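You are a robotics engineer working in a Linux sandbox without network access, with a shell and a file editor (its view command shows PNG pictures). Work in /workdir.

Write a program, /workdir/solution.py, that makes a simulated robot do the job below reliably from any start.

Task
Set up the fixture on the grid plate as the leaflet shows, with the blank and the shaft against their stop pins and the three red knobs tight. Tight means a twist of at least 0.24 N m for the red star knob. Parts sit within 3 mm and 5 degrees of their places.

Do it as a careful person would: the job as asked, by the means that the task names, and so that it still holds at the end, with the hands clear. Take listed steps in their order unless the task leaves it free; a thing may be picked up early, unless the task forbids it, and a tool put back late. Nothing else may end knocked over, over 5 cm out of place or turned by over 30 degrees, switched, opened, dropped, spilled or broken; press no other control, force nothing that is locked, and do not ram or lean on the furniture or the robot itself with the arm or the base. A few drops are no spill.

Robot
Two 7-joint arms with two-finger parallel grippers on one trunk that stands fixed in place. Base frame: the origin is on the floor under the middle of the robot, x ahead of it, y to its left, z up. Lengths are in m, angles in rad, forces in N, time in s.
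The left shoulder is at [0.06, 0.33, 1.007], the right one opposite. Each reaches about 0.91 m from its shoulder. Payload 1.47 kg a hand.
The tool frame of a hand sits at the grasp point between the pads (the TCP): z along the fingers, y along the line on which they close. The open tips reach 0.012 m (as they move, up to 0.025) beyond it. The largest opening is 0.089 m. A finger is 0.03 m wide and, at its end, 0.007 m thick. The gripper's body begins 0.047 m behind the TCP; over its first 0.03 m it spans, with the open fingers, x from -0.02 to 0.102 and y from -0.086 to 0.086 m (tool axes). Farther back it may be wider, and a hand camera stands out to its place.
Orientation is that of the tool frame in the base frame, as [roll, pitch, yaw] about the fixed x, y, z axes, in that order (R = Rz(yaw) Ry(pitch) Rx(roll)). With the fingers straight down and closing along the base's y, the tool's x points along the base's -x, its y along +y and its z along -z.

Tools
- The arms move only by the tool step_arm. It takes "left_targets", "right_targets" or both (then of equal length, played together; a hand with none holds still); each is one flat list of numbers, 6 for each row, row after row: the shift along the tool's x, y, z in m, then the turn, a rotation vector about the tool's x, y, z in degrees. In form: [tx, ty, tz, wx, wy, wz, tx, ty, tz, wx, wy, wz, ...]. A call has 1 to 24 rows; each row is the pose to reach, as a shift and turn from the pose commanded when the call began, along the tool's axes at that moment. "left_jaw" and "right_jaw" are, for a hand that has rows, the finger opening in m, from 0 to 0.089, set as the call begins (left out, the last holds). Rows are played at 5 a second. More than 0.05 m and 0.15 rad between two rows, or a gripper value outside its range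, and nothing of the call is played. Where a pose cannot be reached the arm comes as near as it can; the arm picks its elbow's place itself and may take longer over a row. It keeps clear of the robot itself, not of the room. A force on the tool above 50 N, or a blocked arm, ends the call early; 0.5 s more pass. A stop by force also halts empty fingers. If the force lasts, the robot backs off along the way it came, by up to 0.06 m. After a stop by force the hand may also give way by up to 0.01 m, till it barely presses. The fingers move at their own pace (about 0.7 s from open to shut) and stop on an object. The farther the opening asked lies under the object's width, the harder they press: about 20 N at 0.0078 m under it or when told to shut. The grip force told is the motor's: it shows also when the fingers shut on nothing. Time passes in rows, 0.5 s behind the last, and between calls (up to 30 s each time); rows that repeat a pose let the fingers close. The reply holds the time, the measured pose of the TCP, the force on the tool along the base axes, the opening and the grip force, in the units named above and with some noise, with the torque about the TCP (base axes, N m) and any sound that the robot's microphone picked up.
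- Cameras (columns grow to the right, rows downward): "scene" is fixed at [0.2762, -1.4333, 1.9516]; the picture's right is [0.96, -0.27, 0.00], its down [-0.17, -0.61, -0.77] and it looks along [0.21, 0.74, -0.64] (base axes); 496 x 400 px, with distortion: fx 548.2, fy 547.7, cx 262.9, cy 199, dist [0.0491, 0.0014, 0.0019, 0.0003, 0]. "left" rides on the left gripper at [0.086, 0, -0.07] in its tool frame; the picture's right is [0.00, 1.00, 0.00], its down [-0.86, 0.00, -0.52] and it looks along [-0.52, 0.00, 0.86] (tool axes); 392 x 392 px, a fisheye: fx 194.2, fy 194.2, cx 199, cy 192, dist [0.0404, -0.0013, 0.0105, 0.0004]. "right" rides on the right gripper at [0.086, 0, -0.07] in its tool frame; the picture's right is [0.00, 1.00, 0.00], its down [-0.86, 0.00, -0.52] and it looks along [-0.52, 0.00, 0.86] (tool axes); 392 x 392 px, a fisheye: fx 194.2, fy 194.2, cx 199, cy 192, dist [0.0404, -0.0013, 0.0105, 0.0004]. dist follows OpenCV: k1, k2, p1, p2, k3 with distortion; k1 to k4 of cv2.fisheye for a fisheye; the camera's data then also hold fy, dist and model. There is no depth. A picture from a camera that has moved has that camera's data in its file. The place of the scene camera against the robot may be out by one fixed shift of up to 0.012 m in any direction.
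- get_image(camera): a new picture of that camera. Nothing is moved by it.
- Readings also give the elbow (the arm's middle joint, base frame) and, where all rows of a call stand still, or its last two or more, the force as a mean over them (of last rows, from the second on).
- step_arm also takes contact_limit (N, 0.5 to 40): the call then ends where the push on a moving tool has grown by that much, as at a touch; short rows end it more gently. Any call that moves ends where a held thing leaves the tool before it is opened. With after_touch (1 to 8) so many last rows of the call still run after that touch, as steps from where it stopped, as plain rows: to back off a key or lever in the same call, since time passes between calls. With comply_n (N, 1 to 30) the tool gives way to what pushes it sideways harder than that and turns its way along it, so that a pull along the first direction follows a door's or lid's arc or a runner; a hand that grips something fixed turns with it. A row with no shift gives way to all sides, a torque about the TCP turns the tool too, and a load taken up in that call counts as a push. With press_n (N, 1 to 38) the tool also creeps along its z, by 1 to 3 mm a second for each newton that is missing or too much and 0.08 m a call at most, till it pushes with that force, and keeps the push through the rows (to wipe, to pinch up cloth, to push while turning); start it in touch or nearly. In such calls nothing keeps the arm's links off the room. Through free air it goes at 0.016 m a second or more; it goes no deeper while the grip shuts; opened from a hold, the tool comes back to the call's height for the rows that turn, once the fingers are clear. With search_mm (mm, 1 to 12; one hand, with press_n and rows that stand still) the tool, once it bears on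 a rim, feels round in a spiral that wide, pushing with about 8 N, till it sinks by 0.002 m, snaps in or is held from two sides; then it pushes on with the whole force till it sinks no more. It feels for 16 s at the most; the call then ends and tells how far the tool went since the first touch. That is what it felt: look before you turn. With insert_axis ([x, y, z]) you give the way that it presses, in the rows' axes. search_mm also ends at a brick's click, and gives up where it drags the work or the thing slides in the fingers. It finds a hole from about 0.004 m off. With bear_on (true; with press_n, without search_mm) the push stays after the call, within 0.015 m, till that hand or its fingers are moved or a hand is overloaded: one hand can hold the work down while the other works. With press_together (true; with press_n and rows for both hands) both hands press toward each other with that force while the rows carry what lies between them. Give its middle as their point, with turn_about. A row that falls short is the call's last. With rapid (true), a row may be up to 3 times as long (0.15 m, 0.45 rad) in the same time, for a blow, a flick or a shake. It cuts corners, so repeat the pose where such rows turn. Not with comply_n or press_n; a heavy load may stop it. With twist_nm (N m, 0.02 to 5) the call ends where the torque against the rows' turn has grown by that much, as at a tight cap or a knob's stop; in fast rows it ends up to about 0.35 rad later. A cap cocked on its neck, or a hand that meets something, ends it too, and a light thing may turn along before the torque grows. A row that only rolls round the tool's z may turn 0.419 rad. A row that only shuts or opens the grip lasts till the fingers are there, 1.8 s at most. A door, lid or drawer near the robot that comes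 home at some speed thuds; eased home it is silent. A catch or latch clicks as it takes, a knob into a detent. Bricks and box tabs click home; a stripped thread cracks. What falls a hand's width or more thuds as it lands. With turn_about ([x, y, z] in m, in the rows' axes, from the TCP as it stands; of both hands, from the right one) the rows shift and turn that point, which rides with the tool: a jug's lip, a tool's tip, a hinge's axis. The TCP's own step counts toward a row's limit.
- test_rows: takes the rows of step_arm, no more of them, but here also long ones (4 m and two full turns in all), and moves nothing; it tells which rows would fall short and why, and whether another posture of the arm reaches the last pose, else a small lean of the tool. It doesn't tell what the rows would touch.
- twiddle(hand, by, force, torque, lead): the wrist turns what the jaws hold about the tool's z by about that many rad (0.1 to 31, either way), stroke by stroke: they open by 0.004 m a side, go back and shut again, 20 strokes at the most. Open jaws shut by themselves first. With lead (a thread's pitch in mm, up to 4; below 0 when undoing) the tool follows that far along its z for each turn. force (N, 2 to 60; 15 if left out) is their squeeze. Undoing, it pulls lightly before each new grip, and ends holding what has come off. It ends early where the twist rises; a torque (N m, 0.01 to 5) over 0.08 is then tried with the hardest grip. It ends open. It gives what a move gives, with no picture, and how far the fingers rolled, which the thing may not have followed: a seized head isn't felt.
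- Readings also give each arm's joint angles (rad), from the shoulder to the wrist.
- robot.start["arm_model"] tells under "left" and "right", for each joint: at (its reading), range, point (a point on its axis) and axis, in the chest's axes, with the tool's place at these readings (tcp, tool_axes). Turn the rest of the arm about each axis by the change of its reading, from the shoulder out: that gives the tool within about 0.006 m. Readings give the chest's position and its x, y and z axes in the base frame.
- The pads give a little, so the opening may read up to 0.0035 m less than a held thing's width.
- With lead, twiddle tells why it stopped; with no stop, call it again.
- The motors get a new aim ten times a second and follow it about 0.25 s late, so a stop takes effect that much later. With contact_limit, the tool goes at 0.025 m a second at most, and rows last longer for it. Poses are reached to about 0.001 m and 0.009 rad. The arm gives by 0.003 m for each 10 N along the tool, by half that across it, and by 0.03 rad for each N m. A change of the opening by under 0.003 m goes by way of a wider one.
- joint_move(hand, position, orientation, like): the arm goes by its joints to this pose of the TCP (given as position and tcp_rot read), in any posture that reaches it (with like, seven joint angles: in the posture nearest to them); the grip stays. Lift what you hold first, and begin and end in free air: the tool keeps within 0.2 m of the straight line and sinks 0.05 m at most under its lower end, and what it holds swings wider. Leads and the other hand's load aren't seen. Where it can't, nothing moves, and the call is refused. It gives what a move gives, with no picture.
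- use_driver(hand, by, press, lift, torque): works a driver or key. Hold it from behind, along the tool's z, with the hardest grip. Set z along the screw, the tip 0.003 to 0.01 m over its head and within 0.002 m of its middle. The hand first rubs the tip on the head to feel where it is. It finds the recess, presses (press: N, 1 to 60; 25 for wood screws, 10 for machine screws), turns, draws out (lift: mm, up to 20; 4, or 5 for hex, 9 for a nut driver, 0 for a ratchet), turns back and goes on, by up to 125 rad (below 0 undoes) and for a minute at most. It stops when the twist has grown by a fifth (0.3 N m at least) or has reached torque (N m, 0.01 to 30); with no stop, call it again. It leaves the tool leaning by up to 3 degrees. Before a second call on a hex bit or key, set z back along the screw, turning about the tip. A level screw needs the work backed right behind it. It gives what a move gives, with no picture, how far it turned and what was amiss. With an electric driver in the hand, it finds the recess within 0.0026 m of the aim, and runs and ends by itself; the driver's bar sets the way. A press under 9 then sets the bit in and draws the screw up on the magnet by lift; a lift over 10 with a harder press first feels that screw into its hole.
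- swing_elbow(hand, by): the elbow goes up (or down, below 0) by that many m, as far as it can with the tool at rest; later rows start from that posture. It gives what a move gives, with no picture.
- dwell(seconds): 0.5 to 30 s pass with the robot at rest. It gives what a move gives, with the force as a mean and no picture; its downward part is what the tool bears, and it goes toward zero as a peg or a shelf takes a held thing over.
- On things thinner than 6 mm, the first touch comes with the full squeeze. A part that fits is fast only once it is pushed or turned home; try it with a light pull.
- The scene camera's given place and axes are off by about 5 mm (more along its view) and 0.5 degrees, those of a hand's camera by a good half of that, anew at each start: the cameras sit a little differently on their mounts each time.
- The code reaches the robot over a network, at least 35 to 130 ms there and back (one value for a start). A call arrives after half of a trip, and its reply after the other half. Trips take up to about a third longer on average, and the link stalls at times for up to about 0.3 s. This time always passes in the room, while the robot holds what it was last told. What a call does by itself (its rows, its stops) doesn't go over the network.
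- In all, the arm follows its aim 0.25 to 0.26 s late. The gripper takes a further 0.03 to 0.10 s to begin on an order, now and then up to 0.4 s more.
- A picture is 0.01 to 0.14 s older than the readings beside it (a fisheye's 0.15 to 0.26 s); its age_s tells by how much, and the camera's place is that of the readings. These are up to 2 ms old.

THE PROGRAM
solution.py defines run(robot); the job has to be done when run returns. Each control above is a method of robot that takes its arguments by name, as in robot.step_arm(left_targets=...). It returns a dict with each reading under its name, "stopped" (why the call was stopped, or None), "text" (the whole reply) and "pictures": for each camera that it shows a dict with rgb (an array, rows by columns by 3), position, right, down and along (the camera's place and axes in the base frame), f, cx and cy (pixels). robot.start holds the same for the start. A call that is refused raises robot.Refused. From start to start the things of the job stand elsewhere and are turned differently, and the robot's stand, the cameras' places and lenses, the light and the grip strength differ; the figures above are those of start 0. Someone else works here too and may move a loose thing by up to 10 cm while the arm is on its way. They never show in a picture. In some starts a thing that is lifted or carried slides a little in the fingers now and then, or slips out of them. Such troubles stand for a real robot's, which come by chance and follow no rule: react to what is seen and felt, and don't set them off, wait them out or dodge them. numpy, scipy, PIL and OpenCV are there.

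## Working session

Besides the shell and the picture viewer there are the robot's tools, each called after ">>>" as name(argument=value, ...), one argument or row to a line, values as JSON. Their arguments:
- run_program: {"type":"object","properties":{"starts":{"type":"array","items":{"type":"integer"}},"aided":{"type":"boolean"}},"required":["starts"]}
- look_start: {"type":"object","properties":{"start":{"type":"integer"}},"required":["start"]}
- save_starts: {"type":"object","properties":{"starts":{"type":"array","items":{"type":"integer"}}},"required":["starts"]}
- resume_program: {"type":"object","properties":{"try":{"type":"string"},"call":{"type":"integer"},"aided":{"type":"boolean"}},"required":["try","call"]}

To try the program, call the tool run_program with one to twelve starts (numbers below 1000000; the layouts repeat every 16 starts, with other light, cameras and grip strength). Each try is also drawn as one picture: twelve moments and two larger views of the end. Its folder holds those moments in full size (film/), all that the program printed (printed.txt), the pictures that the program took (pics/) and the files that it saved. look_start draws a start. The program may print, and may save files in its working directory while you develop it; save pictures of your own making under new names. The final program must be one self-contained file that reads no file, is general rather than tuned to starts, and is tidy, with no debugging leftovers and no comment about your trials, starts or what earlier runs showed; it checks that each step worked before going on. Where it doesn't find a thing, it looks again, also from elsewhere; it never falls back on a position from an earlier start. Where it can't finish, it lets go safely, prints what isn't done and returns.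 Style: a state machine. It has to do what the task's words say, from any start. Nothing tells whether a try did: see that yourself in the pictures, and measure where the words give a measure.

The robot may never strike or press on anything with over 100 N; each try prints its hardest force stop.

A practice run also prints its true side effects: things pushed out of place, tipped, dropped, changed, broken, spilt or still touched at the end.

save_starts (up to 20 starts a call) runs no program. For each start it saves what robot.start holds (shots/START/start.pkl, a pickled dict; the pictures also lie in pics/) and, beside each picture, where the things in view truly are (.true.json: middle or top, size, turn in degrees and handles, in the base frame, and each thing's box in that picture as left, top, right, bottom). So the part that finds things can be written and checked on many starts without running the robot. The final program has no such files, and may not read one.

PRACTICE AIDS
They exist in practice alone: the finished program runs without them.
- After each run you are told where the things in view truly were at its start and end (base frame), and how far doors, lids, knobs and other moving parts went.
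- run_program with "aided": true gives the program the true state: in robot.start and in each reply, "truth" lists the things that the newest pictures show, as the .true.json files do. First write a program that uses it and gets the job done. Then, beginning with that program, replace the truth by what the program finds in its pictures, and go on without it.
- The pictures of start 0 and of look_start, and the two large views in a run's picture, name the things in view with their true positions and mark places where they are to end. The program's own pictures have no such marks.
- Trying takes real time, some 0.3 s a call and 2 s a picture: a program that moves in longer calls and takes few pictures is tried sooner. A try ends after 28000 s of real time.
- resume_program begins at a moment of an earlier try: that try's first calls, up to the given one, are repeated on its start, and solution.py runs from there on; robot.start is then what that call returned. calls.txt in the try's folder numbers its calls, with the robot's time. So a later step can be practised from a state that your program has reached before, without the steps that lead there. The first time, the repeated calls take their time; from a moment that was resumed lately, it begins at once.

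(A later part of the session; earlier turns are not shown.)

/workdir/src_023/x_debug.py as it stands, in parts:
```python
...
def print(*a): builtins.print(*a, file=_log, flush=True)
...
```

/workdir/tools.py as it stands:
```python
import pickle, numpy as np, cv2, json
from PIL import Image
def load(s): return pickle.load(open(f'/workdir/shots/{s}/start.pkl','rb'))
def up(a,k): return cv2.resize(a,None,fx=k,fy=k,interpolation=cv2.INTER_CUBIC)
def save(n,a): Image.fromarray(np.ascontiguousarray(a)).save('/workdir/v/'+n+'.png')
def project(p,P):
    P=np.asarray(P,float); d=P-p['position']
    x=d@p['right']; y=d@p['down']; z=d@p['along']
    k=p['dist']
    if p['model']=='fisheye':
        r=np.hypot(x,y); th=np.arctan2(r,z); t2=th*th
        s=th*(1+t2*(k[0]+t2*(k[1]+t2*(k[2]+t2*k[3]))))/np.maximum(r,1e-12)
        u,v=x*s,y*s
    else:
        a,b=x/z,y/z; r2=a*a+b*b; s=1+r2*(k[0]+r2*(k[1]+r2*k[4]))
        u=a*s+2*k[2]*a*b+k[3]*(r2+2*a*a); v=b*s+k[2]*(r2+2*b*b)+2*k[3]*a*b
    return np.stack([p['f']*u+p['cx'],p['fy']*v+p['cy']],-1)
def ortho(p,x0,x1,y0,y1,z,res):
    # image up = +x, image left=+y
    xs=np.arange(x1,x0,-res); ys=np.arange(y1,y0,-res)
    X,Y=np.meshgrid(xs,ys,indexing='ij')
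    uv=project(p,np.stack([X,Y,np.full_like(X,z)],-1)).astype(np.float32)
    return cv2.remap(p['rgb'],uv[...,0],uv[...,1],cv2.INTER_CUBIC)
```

>>> run_program(
  starts=[0,1,2,3,4],
  aided=true,
)

```text
start 0: the program ran to its end; ended at 247 s after 120 calls; force stops 0; side effects: none; picture: runs/024_start0/film.png
truly, at the start (base frame, m): red-banded rest pad middle [0.566, 0.334, 0.76], turned -94.0 degrees; red-banded rest pad middle [0.563, 0.283, 0.76], turned -94.0 degrees; red-banded rest pad middle [0.559, 0.232, 0.76], turned -94.0 degrees; blue-banded stop pin middle [0.556, 0.181, 0.768], turned -94.0 degrees; blue-banded stop pin middle [0.553, 0.13, 0.768], turned -94.0 degrees; blue-banded stop pin middle [0.624, 0.33, 0.768], turned -94.0 degrees; blue-banded stop pin middle [0.621, 0.279, 0.768], turned -94.0 degrees; yellow-banded heel post middle [0.617, 0.228, 0.778], turned -94.0 degrees; yellow-banded heel post middle [0.614, 0.177, 0.778], turned -94.0 degrees; yellow-banded heel post middle [0.611, 0.126, 0.778], turned -94.0 degrees; black vee block middle [0.681, 0.284, 0.768], turned -94.0 degrees; black vee block middle [0.673, 0.164, 0.768], turned -94.0 degrees; square aluminium blank middle [0.86, -0.346, 0.758], turned -105.0 degrees; turned aluminium shaft middle [0.815, -0.484, 0.763], turned -65.0 degrees; steel strap clamp middle [0.59, -0.328, 0.746], turned -96.0 degrees; steel strap clamp middle [0.558, -0.233, 0.746], turned -72.0 degrees
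truly, at the end (base frame, m): red-banded rest pad middle [0.566, 0.334, 0.76], turned -94.0 degrees; red-banded rest pad middle [0.563, 0.283, 0.76], turned -94.0 degrees; red-banded rest pad middle [0.559, 0.232, 0.76], turned -94.0 degrees; blue-banded stop pin middle [0.556, 0.181, 0.768], turned -94.0 degrees; blue-banded stop pin middle [0.553, 0.13, 0.768], turned -94.0 degrees; blue-banded stop pin middle [0.624, 0.33, 0.768], turned -94.0 degrees; yellow-banded heel post middle [0.617, 0.228, 0.778], turned -94.0 degrees; yellow-banded heel post middle [0.614, 0.177, 0.778], turned -94.0 degrees; yellow-banded heel post middle [0.611, 0.126, 0.778], turned -94.0 degrees; black vee block middle [0.681, 0.284, 0.768], turned -94.0 degrees; black vee block middle [0.673, 0.164, 0.768], turned -94.0 degrees; square aluminium blank middle [0.89, -0.33, 0.758], turned -108.0 degrees; turned aluminium shaft middle [0.57, -0.078, 0.755], turned 0.0 degrees; steel strap clamp middle [0.59, -0.328, 0.746], turned -96.0 degrees; steel strap clamp middle [0.558, -0.198, 0.746], turned -72.0 degrees; steel strap clamp middle [0.665, -0.33, 0.746], turned -66.0 degrees
clamp tilt 30 asked [ 0. 35.] got [ 0. 34.] 0
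blank tilt 45 asked [30. 17.] got [30. 16.] -3
shaft at [ 0.555 -0.079  0.755] 90
shaft tilt 0 asked [34.  0.] got [16. -0.] 0
plan lay_shaft 3.0 15 [156. -26.  46.]
left 20 ['the rest pad at row 1, column 3', 'the rest pad at row 0, column 2'] twists [0, 0, 0]

start 1: the program ran to its end; ended at 550 s after 287 calls; force stops 0; side effects: none; picture: runs/024_start1/film.png
truly, at the start (base frame, m): red-banded rest pad middle [0.572, 0.358, 0.76], turned -74.0 degrees; red-banded rest pad middle [0.586, 0.309, 0.76], turned -74.0 degrees; red-banded rest pad middle [0.6, 0.26, 0.76], turned -74.0 degrees; blue-banded stop pin middle [0.614, 0.211, 0.768], turned -74.0 degrees; blue-banded stop pin middle [0.628, 0.162, 0.768], turned -74.0 degrees; blue-banded stop pin middle [0.627, 0.374, 0.768], turned -74.0 degrees; blue-banded stop pin middle [0.642, 0.325, 0.768], turned -74.0 degrees; yellow-banded heel post middle [0.656, 0.276, 0.778], turned -74.0 degrees; yellow-banded heel post middle [0.67, 0.227, 0.778], turned -74.0 degrees; yellow-banded heel post middle [0.684, 0.178, 0.778], turned -74.0 degrees; black vee block middle [0.697, 0.35, 0.768], turned -74.0 degrees; black vee block middle [0.73, 0.235, 0.768], turned -74.0 degrees; square aluminium blank middle [0.814, -0.283, 0.758], turned -91.0 degrees; turned aluminium shaft middle [0.744, -0.516, 0.763], turned -121.0 degrees; steel strap clamp middle [0.555, -0.204, 0.746], turned -104.0 degrees; steel strap clamp middle [0.627, -0.319, 0.746], turned -122.0 degrees
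truly, at the end (base frame, m): red-banded rest pad middle [0.572, 0.358, 0.76], turned -74.0 degrees; red-banded rest pad middle [0.586, 0.309, 0.76], turned -74.0 degrees; red-banded rest pad middle [0.6, 0.26, 0.76], turned -74.0 degrees; blue-banded stop pin middle [0.614, 0.211, 0.768], turned -74.0 degrees; blue-banded stop pin middle [0.628, 0.162, 0.768], turned -74.0 degrees; blue-banded stop pin middle [0.627, 0.374, 0.768], turned -74.0 degrees; blue-banded stop pin middle [0.642, 0.325, 0.768], turned -74.0 degrees; yellow-banded heel post middle [0.656, 0.276, 0.778], turned -74.0 degrees; yellow-banded heel post middle [0.67, 0.227, 0.778], turned -74.0 degrees; yellow-banded heel post middle [0.684, 0.178, 0.778], turned -74.0 degrees; black vee block middle [0.697, 0.35, 0.768], turned -74.0 degrees; black vee block middle [0.73, 0.235, 0.768], turned -74.0 degrees; square aluminium blank middle [0.848, -0.282, 0.758], turned -91.0 degrees; turned aluminium shaft middle [0.571, -0.08, 0.755], turned 0.0 degrees; steel strap clamp middle [0.557, -0.237, 0.746], turned -105.0 degrees; steel strap clamp middle [0.627, -0.319, 0.746], turned -122.0 degrees
clamp tilt 0 asked [  0. -35.] got [  2. -34.] -1
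blank tilt 30 asked [35.  0.] got [34.  0.] 0
shaft at [ 0.555 -0.08   0.755] 90
shaft tilt 0 asked [34.  0.] got [16. -0.] 0
plan lay_shaft 3.0 15 [156. -24.  46.]
left 20 ['the rest pad at row 1, column 3', 'the rest pad at row 0, column 2'] twists [0, 0, 0]

start 2: the program ran to its end; ended at 258 s after 122 calls; force stops 0; side effects: none; picture: runs/024_start2/film.png
truly, at the start (base frame, m): red-banded rest pad middle [0.607, 0.324, 0.76], turned -68.0 degrees; red-banded rest pad middle [0.626, 0.277, 0.76], turned -68.0 degrees; red-banded rest pad middle [0.645, 0.229, 0.76], turned -68.0 degrees; blue-banded stop pin middle [0.663, 0.182, 0.768], turned -68.0 degrees; blue-banded stop pin middle [0.682, 0.135, 0.768], turned -68.0 degrees; blue-banded stop pin middle [0.661, 0.346, 0.768], turned -68.0 degrees; blue-banded stop pin middle [0.679, 0.298, 0.768], turned -68.0 degrees; yellow-banded heel post middle [0.698, 0.251, 0.778], turned -68.0 degrees; yellow-banded heel post middle [0.717, 0.203, 0.778], turned -68.0 degrees; yellow-banded heel post middle [0.736, 0.156, 0.778], turned -68.0 degrees; black vee block middle [0.732, 0.329, 0.768], turned -68.0 degrees; black vee block middle [0.776, 0.217, 0.768], turned -68.0 degrees; square aluminium blank middle [0.833, -0.274, 0.758], turned -72.0 degrees; turned aluminium shaft middle [0.785, -0.483, 0.763], turned -94.0 degrees; steel strap clamp middle [0.574, -0.336, 0.746], turned -107.0 degrees; steel strap clamp middle [0.637, -0.338, 0.746], turned -92.0 degrees
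truly, at the end (base frame, m): red-banded rest pad middle [0.645, 0.229, 0.76], turned -68.0 degrees; blue-banded stop pin middle [0.663, 0.182, 0.768], turned -68.0 degrees; blue-banded stop pin middle [0.682, 0.135, 0.768], turned -68.0 degrees; blue-banded stop pin middle [0.661, 0.346, 0.768], turned -68.0 degrees; blue-banded stop pin middle [0.679, 0.298, 0.768], turned -68.0 degrees; yellow-banded heel post middle [0.698, 0.251, 0.778], turned -68.0 degrees; yellow-banded heel post middle [0.717, 0.203, 0.778], turned -68.0 degrees; yellow-banded heel post middle [0.736, 0.156, 0.778], turned -68.0 degrees; black vee block middle [0.732, 0.329, 0.768], turned -68.0 degrees; black vee block middle [0.776, 0.217, 0.768], turned -68.0 degrees; square aluminium blank middle [0.849, -0.299, 0.758], turned -72.0 degrees; turned aluminium shaft middle [0.57, -0.08, 0.755], turned 0.0 degrees; steel strap clamp middle [0.574, -0.336, 0.746], turned -107.0 degrees; steel strap clamp middle [0.639, -0.304, 0.746], turned -92.0 degrees; steel strap clamp middle [0.688, -0.307, 0.746], turned -98.0 degrees; red star knob middle [0.617, -0.416, 0.751], turned -89.0 degrees
clamp tilt 0 asked [ 0. 35.] got [ 2. 34.] 1
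blank tilt 30 asked [ 18. -30.] got [ 17. -25.] 0
shaft at [ 0.555 -0.079  0.755] 90
shaft tilt 0 asked [34.  0.] got [15. -1.] 0
plan lay_shaft 3.0 15 [157. -24.  46.]
left 20 ['the rest pad at row 1, column 3', 'the rest pad at row 0, column 2'] twists [0, 0, 0]

start 3: the program ran to its end; ended at 244 s after 120 calls; force stops 0; side effects: none; picture: runs/024_start3/film.png
truly, at the start (base frame, m): red-banded rest pad middle [0.685, 0.346, 0.76], turned -110.0 degrees; red-banded rest pad middle [0.668, 0.298, 0.76], turned -110.0 degrees; red-banded rest pad middle [0.651, 0.25, 0.76], turned -110.0 degrees; blue-banded stop pin middle [0.634, 0.202, 0.768], turned -110.0 degrees; blue-banded stop pin middle [0.617, 0.154, 0.768], turned -110.0 degrees; blue-banded stop pin middle [0.74, 0.327, 0.768], turned -110.0 degrees; blue-banded stop pin middle [0.723, 0.279, 0.768], turned -110.0 degrees; yellow-banded heel post middle [0.706, 0.231, 0.778], turned -110.0 degrees; yellow-banded heel post middle [0.688, 0.183, 0.778], turned -110.0 degrees; yellow-banded heel post middle [0.671, 0.135, 0.778], turned -110.0 degrees; black vee block middle [0.782, 0.267, 0.768], turned -110.0 degrees; black vee block middle [0.742, 0.154, 0.768], turned -110.0 degrees; square aluminium blank middle [0.829, -0.346, 0.758], turned -81.0 degrees; turned aluminium shaft middle [0.76, -0.531, 0.763], turned -78.0 degrees; steel strap clamp middle [0.542, -0.277, 0.746], turned -95.0 degrees; steel strap clamp middle [0.652, -0.31, 0.746], turned -84.0 degrees
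truly, at the end (base frame, m): red-banded rest pad middle [0.685, 0.346, 0.76], turned -110.0 degrees; red-banded rest pad middle [0.668, 0.298, 0.76], turned -110.0 degrees; red-banded rest pad middle [0.651, 0.25, 0.76], turned -110.0 degrees; blue-banded stop pin middle [0.634, 0.202, 0.768], turned -110.0 degrees; blue-banded stop pin middle [0.617, 0.154, 0.768], turned -110.0 degrees; blue-banded stop pin middle [0.74, 0.327, 0.768], turned -110.0 degrees; blue-banded stop pin middle [0.723, 0.279, 0.768], turned -110.0 degrees; yellow-banded heel post middle [0.706, 0.231, 0.778], turned -110.0 degrees; yellow-banded heel post middle [0.688, 0.183, 0.778], turned -110.0 degrees; yellow-banded heel post middle [0.671, 0.135, 0.778], turned -110.0 degrees; black vee block middle [0.782, 0.267, 0.768], turned -110.0 degrees; black vee block middle [0.742, 0.154, 0.768], turned -110.0 degrees; square aluminium blank middle [0.863, -0.346, 0.758], turned -81.0 degrees; turned aluminium shaft middle [0.57, -0.079, 0.755], turned 0.0 degrees; steel strap clamp middle [0.542, -0.277, 0.746], turned -95.0 degrees; steel strap clamp middle [0.669, -0.281, 0.746], turned -84.0 degrees
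clamp tilt 0 asked [18. 30.] got [18. 28.] 1
blank tilt 45 asked [35.  0.] got [35.  0.] 0
shaft at [ 0.554 -0.078  0.755] 91
shaft tilt 0 asked [34.  0.] got [15. -1.] 0
plan lay_shaft 3.0 8 [157. -25.  46.]
left 20 ['the rest pad at row 1, column 3', 'the rest pad at row 0, column 2'] twists [0, 0, 0]

start 4: the program ran to its end; ended at 284 s after 133 calls; force stops 0; side effects: none; picture: runs/024_start4/film.png
truly, at the start (base frame, m): red-banded rest pad middle [0.611, 0.314, 0.76], turned -80.0 degrees; red-banded rest pad middle [0.619, 0.263, 0.76], turned -80.0 degrees; red-banded rest pad middle [0.628, 0.213, 0.76], turned -80.0 degrees; blue-banded stop pin middle [0.636, 0.163, 0.768], turned -80.0 degrees; blue-banded stop pin middle [0.645, 0.113, 0.768], turned -80.0 degrees; blue-banded stop pin middle [0.668, 0.323, 0.768], turned -80.0 degrees; blue-banded stop pin middle [0.676, 0.273, 0.768], turned -80.0 degrees; yellow-banded heel post middle [0.685, 0.223, 0.778], turned -80.0 degrees; yellow-banded heel post middle [0.693, 0.172, 0.778], turned -80.0 degrees; yellow-banded heel post middle [0.702, 0.122, 0.778], turned -80.0 degrees; black vee block middle [0.734, 0.292, 0.768], turned -80.0 degrees; black vee block middle [0.754, 0.174, 0.768], turned -80.0 degrees; square aluminium blank middle [0.804, -0.312, 0.758], turned -94.0 degrees; turned aluminium shaft middle [0.724, -0.506, 0.763], turned -65.0 degrees; steel strap clamp middle [0.558, -0.293, 0.746], turned -118.0 degrees; steel strap clamp middle [0.648, -0.286, 0.746], turned -81.0 degrees
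truly, at the end (base frame, m): red-banded rest pad middle [0.619, 0.263, 0.76], turned -80.0 degrees; red-banded rest pad middle [0.628, 0.213, 0.76], turned -80.0 degrees; blue-banded stop pin middle [0.636, 0.163, 0.768], turned -80.0 degrees; blue-banded stop pin middle [0.645, 0.113, 0.768], turned -80.0 degrees; yellow-banded heel post middle [0.685, 0.223, 0.778], turned -80.0 degrees; yellow-banded heel post middle [0.693, 0.172, 0.778], turned -80.0 degrees; yellow-banded heel post middle [0.702, 0.122, 0.778], turned -80.0 degrees; black vee block middle [0.734, 0.292, 0.768], turned -80.0 degrees; black vee block middle [0.754, 0.174, 0.768], turned -80.0 degrees; square aluminium blank middle [0.839, -0.312, 0.758], turned -94.0 degrees; turned aluminium shaft middle [0.573, -0.079, 0.755], turned 0.0 degrees; steel strap clamp middle [0.56, -0.326, 0.746], turned -119.0 degrees; steel strap clamp middle [0.648, -0.286, 0.746], turned -81.0 degrees; steel strap clamp middle [0.713, -0.339, 0.746], turned -73.0 degrees; red star knob middle [0.587, -0.416, 0.751], turned -103.0 degrees; red star knob middle [0.554, -0.513, 0.751], turned -68.0 degrees
clamp tilt 0 asked [  0. -35.] got [  1. -33.] 1
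blank tilt 30 asked [35.  0.] got [34.  1.] 0
shaft at [ 0.557 -0.08   0.755] 90
shaft tilt 0 asked [34.  0.] got [17.  0.] 0
plan set_down 2.3 15 [ 151. -427.    8.]
! the fingers met something on t
now [ 0.574 -0.08   0.755]
plan lay_shaft 5.6 40 [154. -25.  46.]
left 20 ['the rest pad at row 1, column 3', 'the rest pad at row 0, column 2'] twists [0, 0, 0]
```

```bash
cd /workdir; grep -A8 "== drag the shaft" runs/024_start4/log.txt | sed 's/q\[[^]]*\]//' | cut -c1-220; sed -n '/FOUND shaft 0 \[ 0.57/,$p' runs/024_start4/log.txt | sed 's/q\[[^]]*\]//' | cut -c1-200 | head -24; grep -v '^  #' runs/024_start1/log.txt | cut -c1-170 | sed 's/np.float64//g' | head -70
```

```text
== drag the shaft at row 0, column -1
  #103 219.6 step l n3 [0.5573, -0.0798, 0.8287] [-90.4, -0.0, 0.0] F[-0.4, -0.2, -0.4] T[0.02, 0.0, 0.01] o0.0097 g0.2  {'left_jaw': 0.01}  
  #104 222.2 step l n12 [0.5566, -0.0808, 0.7936] [-89.9, -0.0, 0.0] F[-0.5, -0.4, 0.3] T[-0.05, 0.02, 0.01] o0.0097 g0.0  {'contact_limit': 3} STOP 10: touch 
touch [-0.0599 -0.6375 -0.3248]
  #105 225.7 step l n14 [0.592, -0.0808, 0.792] [-89.8, -0.0, 0.3] F[0.5, -0.9, 3.9] T[0.06, -0.03, -0.03] o0.0097 g0.0  {'press_n': 7, 'insert_axis': [0.0, 0.0006, 1.0]}  
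  #106 229.2 step l n14 [0.5907, -0.08, 0.8382] [-89.9, -0.0, -0.0] F[0.1, 0.2, -0.3] T[0.0, 0.02, 0.01] o0.0097 g0.0  {'contact_limit': 15}  
== search the shaft at row 0, column -1
  #107 233.6 step l n19 [0.6106, 0.5307, 0.9857] [10.1, 11.9, -0.3] F[-0.1, 0.1, 0.5] T[0.0, 0.0, -0.01] o0.0097 g0.1    
  #108 234.5 join l n0 [0.6099, 0.5298, 0.9871] [10.0, 11.9, -0.3] F[0.3, 0.2, 0.7] T[0.01, 0.01, -0.01] o0.0097 g0.0    
FOUND shaft 0 [ 0.5739 -0.0801  0.7551] 90 0 0.88
truth - seen [-0.9  1.1 -0.1] tilt 65 0 yaw 0.0 89.9
offset shaft [-158.6232   30.1925  -40.2   ] -90.0 0.0
== choose the shaft at row 0, column -1
== plan the shaft at row 0, column -1
plan 2.32 set_down right [90. 15.  0.] [25. 15.  0.] 0.03 [ 0.5739 -0.0801  0.7401] [ 0.7247 -0.5072  0.7481]
== approach the shaft at row 0, column -1
  #117 253.3 step r n13 [0.5739, -0.0812, 0.8747] [89.9, 15.2, 0.3] F[-0.1, 0.0, 1.0] T[0.0, 0.01, -0.01] o0.0562 g0.0  {'right_jaw': 0.056}  
  #118 255.4 step r n7 [0.5737, -0.0822, 0.8231] [90.0, 14.8, 0.0] F[-0.7, 0.3, -0.3] T[0.01, 0.01, -0.03] o0.0562 g0.1    
  #119 pic 35 right
refit [-0.1259 -1.0665  0.    ] -0.1 0.82 0.89
== pick the shaft at row 0, column -1
  #120 256.8 step r n3 [0.5744, -0.0818, 0.8066] [90.1, 15.0, -0.3] F[0.1, -0.2, -0.4] T[0.02, 0.01, -0.02] o0.0362 g0.0  {'right_jaw': 0.036}  
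  #121 259.1 step r n7 [0.5745, -0.0828, 0.7783] [89.7, 15.2, -0.4] F[-0.6, 0.3, 1.4] T[0.01, -0.03, -0.02] o0.0362 g0.1  {'contact_limit': 5} STOP 6: touch 
Trouble the fingers met something on the way down
== recover the shaft at row 0, column -1
  #122 260.1 step r n2 [0.5745, -0.0828, 0.7784] [89.7, 15.2, -0.3] F[-0.6, -0.7, 0.3] T[-0.01, -0.01, 0.01] o0.0362 g0.0  {'right_jaw': 0.0362}  
  #123 265.0 step r n13 [0.5746, -0.0827, 0.8743] [89.8, 15.2, -0.3] F[-0.2, -0.3, -0.3] T[-0.05, 0.01, 0.01] o0.0362 g0.1  {'contact_limit': 15}  
== search the shaft at row 0, column -1
  #124 268.3 step r n13 [0.5634, -0.174, 0.8735] [25.9, 12.3, 0.1] F[0.3, 0.0, 0.7] T[0.0, 0.02, -0.02] o0.0883 g0.1  {'right_jaw': 0.089}  
  #125 pic 36 right
  #126 270.5 step r n7 [0.4655, -0.1318, 0.8734] [25.9, 11.8, 0.1] F[0.2, 0.7, -0.1] T[0.02, -0.01, 0.02] o0.0883 g0.0  {'right_jaw': 0.089}  
  #127 pic 37 right
  #128 272.7 step r n7 [0.4943, -0.0295, 0.8736] [25.9, 11.8, 0.1] F[0.8, -0.2, 0.6] T[0.01, 0.01, 0.03] o0.0883 g0.0  {'right_jaw': 0.089}  
== unfold the rest pad at row 1, column 3
== find_plate the rest pad at row 1, column 3
plate [ 0.72   -0.0798  0.7617] 0.0015467072246335642 0.1314032534064623
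== survey_bench the rest pad at row 1, column 3
found blank [ 0.8141 -0.2827  0.7397] -1.3124636311174054 0.889629065990448
found shaft [ 0.7431 -0.5153  0.7477] 149.28784500121236 0.9321305751800537
found star knob [ 0.6074 -0.4087  0.7397] 0.0 0.9283851385116577
found star knob [ 0.5951 -0.541   0.7397] 0.0 0.9195531606674194
found star knob [ 0.6785 -0.4019  0.7397] 0.0 0.9118856191635132
found strap clamp [ 0.5554 -0.2019  0.7397] 76.38873448423462 0.8828006982803345
found strap clamp [ 0.6281 -0.3175  0.7397] 58.704238021685086 0.8675642609596252
found strap clamp [ 0.7402 -0.3665  0.7397] 74.51759255454837 0.8516958355903625
== choose the rest pad at row 1, column 3
== survey_rack the rest pad at row 1, column 3
rack (array([0.6557, 0.2762, 0.7397]), (16.012989217264685)) 0.69910103
== choose the rest pad at row 1, column 3
== approach the strap clamp at row 2, column 3
refit [ 0.7886 -0.0682  0.    ] 0.0 0.73 0.84
== drag the strap clamp at row 2, column 3
touch [ 0.2916 -0.4322  1.4253]
== search the strap clamp at row 2, column 3
maybe [ 0.5573 -0.2359  0.7457] 0.74 [0.72 0.78 0.  ]
close [((0.74), 0, 0), ((0.74), 0, 0), ((0.71), 0, 5), ((0.71), 0, 5), ((0.68), 1, 0), ((0.65), 1, 10)] [0.72 
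maybe [ 0.6016 -0.12    0.7737] 0.57 [0.43 0.89 0.  ]
close [((0.47), 3, 0), ((0.47), 3, 0), ((0.46), 4, 0), ((0.46), 4, 0), ((0.45), 3, 0), ((0.45), 4, 18)] [0.33 
maybe [ 0.5573 -0.2357  0.7457] 0.82 [0.71 0.98 0.  ]
close [((0.75), 0, 0), ((0.75), 0, 0), ((0.72), 0, 4), ((0.72), 0, 4), ((0.68), 1, 0), ((0.66), 1, 9)] [0.72 0
maybe [ 0.7407 -0.2329  0.7693] 0.49 [0.4 1.  0. ]
maybe [ 0.5511 -0.2591  0.7457] 0.61 [0.47 0.91 0.  ]
close [((0.75), 0, 0), ((0.73), 0, 3), ((0.68), 1, 0), ((0.65), 1, 10), ((0.6), 0, 8), ((0.59), 0, 9)] [0.72 0
maybe [ 0.7491 -0.4848  0.7637] 0.45 [0.31 0.71 0.  ]
maybe [0.7296 0.07   0.7737] 0.46 [0.32 0.98 0.  ]
maybe [ 0.6917 -0.227   0.7737] 0.55 [0.41 1.   0.  ]
close [((0.46), 3, 0), ((0.45), 3, 0), ((0.42), 3, 0), ((0.41), 4, 18), ((0.41), 3, 18), ((0.4), 4, 0)] [0.38 
maybe [ 0.8406 -0.1009  0.7517] 0.54 [0.4  0.98 0.  ]
close [((0.51), 4, 0), ((0.51), 3, 0), ((0.5), 4, 0), ((0.49), 3, 0), ((0.49), 3, 0), ((0.48), 3, 0)] [0.37 0.
maybe [ 0.8061 -0.3147  0.7609] 0.59 [0.52 1.   0.02]
close [((0.48), 3, 9), ((0.48), 3, 9), ((0.47), 3, 9), ((0.43), 4, 11), ((0.42), 3, 0), ((0.42), 3, 0)] [0.42 
maybe [ 0.781  -0.5144  0.7637] 0.44 [0.4  0.51 0.  ]
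maybe [ 0.745  -0.6811  0.7518] 0.61 [0.55 0.83 0.  ]
close [((0.56), 4, 5), ((0.51), 4, 5), ((0.5), 4, 0), ((0.49), 4, 9), ((0.48), 4, 0), ((0.46), 4, 10)] [0.47 0
maybe [ 0.708  -0.5215  0.7726] 0.43 [0.47 0.51 0.  ]
maybe [0.8404 0.0144 0.7517] 0.54 [0.4  0.96 0.  ]
close [((0.54), 3, 0), ((0.54), 3, 0), ((0.54), 4, 0), ((0.53), 4, 0), ((0.53), 3, 0), ((0.52), 4, 0)] [0.4  0
maybe [ 0.8404 -0.0471  0.7517] 0.51 [0.37 0.99 0.  ]
maybe [ 0.7776 -0.5544  0.7767] 0.5 [0.45 0.86 0.05]
maybe [0.7395 0.16   0.7509] 0.45 [0.36 0.83 0.  ]
maybe [0.726  0.3424 0.7717] 0.56 [0.47 0.7  0.  ]
close [((0.46), 4, 2), ((0.45), 4, 0), ((0.45), 3, 2), ((0.45), 4, 0), ((0.45), 3, 2), ((0.44), 4, 2)] [0.44 0
maybe [0.7628 0.2242 0.7517] 0.48 [0.34 0.76 0.  ]
maybe [0.7281 0.3032 0.7758] 0.47 [0.43 0.65 0.  ]
maybe [0.7456 0.2863 0.7517] 0.56 [0.42 0.97 0.  ]
close [((0.44), 4, 31), ((0.43), 3, 30), ((0.42), 3, 29), ((0.41), 3, 0), ((0.4), 4, 0), ((0.39), 3, 0)] [0.35
maybe [0.7334 0.3291 0.7517] 0.51 [0.38 0.7  0.  ]
FOUND strap clamp 0 [ 0.5572 -0.2361  0.7457] 76 0 0.75
truth - seen [0.3 1.1 0.3] tilt 0 0 yaw -105.0 75.7
offset strap clamp [-222.8046 -246.3227  -70.    ] -104.3 0.0
== choose the strap clamp at row 2, column 3
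== approach the blank at row 0, column 3
refit [ 0.6103 -0.1905  0.    ] 0.4 1.0 1.0
== drag the blank at row 0, column 3
touch [-1.0608  0.8253  1.4548]
== search the blank at row 0, column 3
maybe [ 0.8477 -0.2822  0.7577] 0.91 [0.85 1.   0.  ]
close [((0.91), 0, 0), ((0.91), 0, 0), ((0.86), 0, 0), ((0.86), 0, 0), ((0.67), 0, 0), ((0.66), 0, 0)] [0.85 1
maybe [ 0.9374 -0.2575  0.7897] 0.46 [0.32 0.96 0.  ]
FOUND blank 0 [ 0.8477 -0.2822  0.7577] -1 0 0.91
truth - seen [0.3 0.2 0.3] tilt 0 0 yaw -91.0 -1.1
offset blank [ 125.726  -286.4355  -34.    ] -1.1 0.0
== choose the blank at row 0, column 3
```

```bash
cd /workdir && for s in 100 101 102 103 105 108 109 110 111; do sed -n '/== inspect/,$p' runs/023_start$s/log.txt | grep "^sits\|^offset" | sed 's/\[ */[/g; s/  */ /g; s/offset //; s/strap clamp//' | awk '{printf "%s | ", $0}' | sed -E 's/([0-9]\.[0-9])[0-9]{2,}/\1/g'; echo; done; for s in 100 101 102 103 105 108 109 110 111; do grep "^offset shaft\|^push" runs/023_start$s/log.txt | sed 's/\[ */[/g; s/  */ /g; s/offset //' | awk '{printf "%s | ", $0}' | sed -E 's/([0-9]\.[0-9])[0-9]{2,}/\1/g'; echo; done
```

```text
sits 0.56 |  [0.2 0.4 -0.7] 2.3 1.8 | sits 0.51 |  [-0.8 -0.7 -1.0] 0.4 2.8 | sits 0.62 |  [-0.6 -0.6 -1.0] 0.3 1.4 | sits 0.77 | blank [0.7 0.7 -1.0] 1.1 0.1 | sits 0.75 | shaft [0.2 -0.1 -0.2] 0.1 0.1 | 
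sits 0.53 |  [-0.7 -0.3 -0.9] 0.1 1.4 | sits 0.47 |  [-1.0 -0.5 -1.3] 2.8 1.8 | sits 0.58 |  [-0.2 -1.1 -1.2] -0.6 1.4 | sits 0.75 | blank [0.2 0.3 -0.9] 0.0 0.5 | sits 0.69 | shaft [-0.2 -0.2 0.0] 0.2 0.1 | 
sits 0.5 |  [0.4 -0.0 -1.0] 0.7 1.9 | sits 0.53 |  [-0.4 -0.7 -1.0] 0.3 2.2 | sits 0.61 |  [-0.7 -0.8 -1.4 ] 0.5 1.6 | sits 0.75 | blank [1.2 -0.1 -1.0] -0.7 0.3 | sits 0.73 | shaft [0.4 -0.3 -0.0 ] 0.1 0.1 | 
sits 0.57 |  [-0.1 0.5 -0.8] -0.9 1.3 | sits 0.54 |  [-0.3 0.0 -1.5] 1.3 2.6 | sits 0.6 |  [-0.3 -0.9 -1.3] 2.5 1.6 | sits 0.76 | blank [1.1 0.3 -1.4] 0.5 0.4 | sits 0.71 | shaft [-0.33 -0.3 -0.3] 0.0 0.0 | 
sits 0.55 |  [-1.39 0.3 -1.1] 0.7 1.7 | sits 0.54 |  [-0.3 -0.1 -1.4] 0.1 3.5 | sits 0.61 |  [-0.2 -0.9 -1.2] 0.1 1.8 | sits 0.78 | blank [1.0 0.8 -1.6] -0.8 0.5 | sits 0.74 | shaft [-0.0 0.1 -0.8] 0.1 0.2 | 
sits 0.49 |  [-0.3 0.1 -0.9] 1.6 2.0 | sits 0.49 |  [-0.1 0.2 -1.2] 1.2 1.5 | sits 0.58 |  [-0.8 -0.5 -1.5] 0.4 1.6 | sits 0.73 | blank [0.5 0.1 -1.1] -0.4 0.2 | sits 0.72 | shaft [-0.21 -0.1 -0.1] 0.1 0.0 | 
sits 0.54 |  [0.6 -0.1 -0.4] 0.9 1.7 | sits 0.5 |  [-0.7 0.2 -0.6] 0.6 1.3 | sits 0.6 |  [0.4 -0.9 -0.9] -0.2 1.3 | sits 0.76 | blank [1.5 0.9 -1.3] -0.9 0.7 | sits 0.76 | shaft [0.8 -0.2 0.1] 0.1 0.1 | 
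sits 0.6 |  [0.4 -0.0 -0.7] 1.2 1.6 | sits 0.54 |  [-0.5 -0.8 -1.0] 0.2 1.2 | sits 0.65 |  [-0.6 -0.8 -0.7] -0.7 1.7 | sits 0.78 | blank [1.0 0.8 -1.5] 0.4 0.3 | sits 0.78 | shaft [0.0 -0.0 -0.3] 0.0 0.2 | 
sits 0.55 |  [0.0 0.6 -1.4] 0.5 1.7 | sits 0.54 |  [-0.0 0.2 -1.0] 1.9 1.0 | sits 0.59 |  [0.7 -0.1 -1.4] -0.7 1.2 | sits 0.71 | blank [1.4 1.0 -1.2 ] 0.9 0.5 | sits 0.76 | shaft [0.4 -0.0 -0.4] 0.1 0.1 | 
push [0.1 3.3 0.1] | shaft [-0.0 -0.0 0.0] 0.1 0.1 | shaft [0.2 -0.1 -0.2] 0.1 0.1 | 
push [0.0 -0.9 -1.2] | shaft [0.0 -0.26 -0.1] 0.1 0.3 | shaft [-0.2 -0.2 0.0] 0.2 0.1 | 
push [1.0 0.1 -0.1] | shaft [1.0 -0.3 -0.5] 0.2 0.5 | shaft [0.4 -0.3 -0.0 ] 0.1 0.1 | 
push [-0.2 0.2 0.9] | shaft [0.1 -0.3 -0.3] 0.1 0.2 | shaft [-0.33 -0.3 -0.3] 0.0 0.0 | 
push [0.1 0.4 0.75 ] | shaft [-0.2 0.0 -0.2] 0.0 0.1 | shaft [-0.0 0.1 -0.8] 0.1 0.2 | 
push [0.3 -0.2 -0.2] | shaft [-0.0 -0.0 0.1] 0.2 0.1 | shaft [-0.21 -0.1 -0.1] 0.1 0.0 | 
push [0.3 -0.9 -0.6] | shaft [0.6 -0.0 0.0] 0.1 0.2 | shaft [0.8 -0.2 0.1] 0.1 0.1 | 
push [0.3 0.0 1.5] | shaft [-0.1 -0.1 0.1] 0.1 0.0 | shaft [0.0 -0.0 -0.3] 0.0 0.2 | 
push [0.6 -0.6 2.1] | shaft [0.7 -0.1 -0.3 ] 0.1 0.0 | shaft [0.4 -0.0 -0.4] 0.1 0.1 | 
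```

```bash
cd /workdir && cat > t28.py <<'EOF'
from dev import *
import glob
for run in sys.argv[1:]:
    fs=sorted(glob.glob(f'runs/{run}/pics*.pkl'))[-2:]; P=[]
    for n in fs:
        f=open(n,'rb')
        while True:
            try: P.append(pickle.load(f))
            except EOFError: break
    seen={}
    for p in P[-20:]:
        for t in p['truth'] or []:
            if any(k in t['name'] for k in ('pin','blank','shaft','post')): seen[(t['name'].split()[-1],round(t['centre'][0],2),round(t['centre'][1],2))]=t
    print(run,' | '.join(f"{k[0]} {np.round((np.array(t['centre'][:2])-[0.72,-0.08])*1000).astype(int).tolist()} t{t.get('tilt',0)}" for k,t in sorted(seen.items())))
EOF
python3 t28.py 021_start7 021_start8 021_start15 021_start5 022_start6 022_start3
```

```text
021_start7 blank [3, 85] t0 | pin [-30, 121] t4 | pin [30, 120] t1 | pin [61, 60] t2 | pin [90, -30] t0 | post [-90, 90] t0 | post [0, -90] t0 | post [90, 90] t0 | shaft [12, -30] t6
021_start8 blank [3, 85] t0 | pin [-30, 121] t2 | pin [30, 121] t4 | pin [60, 60] t1 | pin [90, -30] t0 | post [-90, 90] t0 | post [0, -90] t0 | post [90, 90] t0 | shaft [12, -30] t28
021_start15 blank [3, 85] t0 | pin [-30, 120] t0 | pin [30, 121] t3 | pin [61, 60] t4 | pin [91, -30] t2 | post [-90, 90] t0 | post [0, -90] t0 | post [90, 90] t0 | shaft [13, -30] t7
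021_start5 blank [2, 85] t0 | pin [-30, 121] t1 | pin [30, 120] t0 | pin [60, 60] t0 | pin [90, -30] t0 | post [-90, 90] t0 | post [0, -90] t0 | post [90, 90] t0 | shaft [12, -30] t17
022_start6 blank [2, 85] t0 | pin [-30, 121] t3 | pin [30, 120] t1 | pin [60, 60] t0 | pin [90, -30] t0 | post [-90, 90] t0 | post [0, -90] t0 | post [90, 90] t0 | shaft [12, -30] t9
022_start3 blank [3, 85] t0 | pin [-30, 121] t4 | pin [30, 120] t1 | pin [61, 60] t3 | pin [90, -30] t1 | post [-90, 90] t0 | post [0, -90] t0 | post [90, 90] t0 | shaft [13, -30] t11
```

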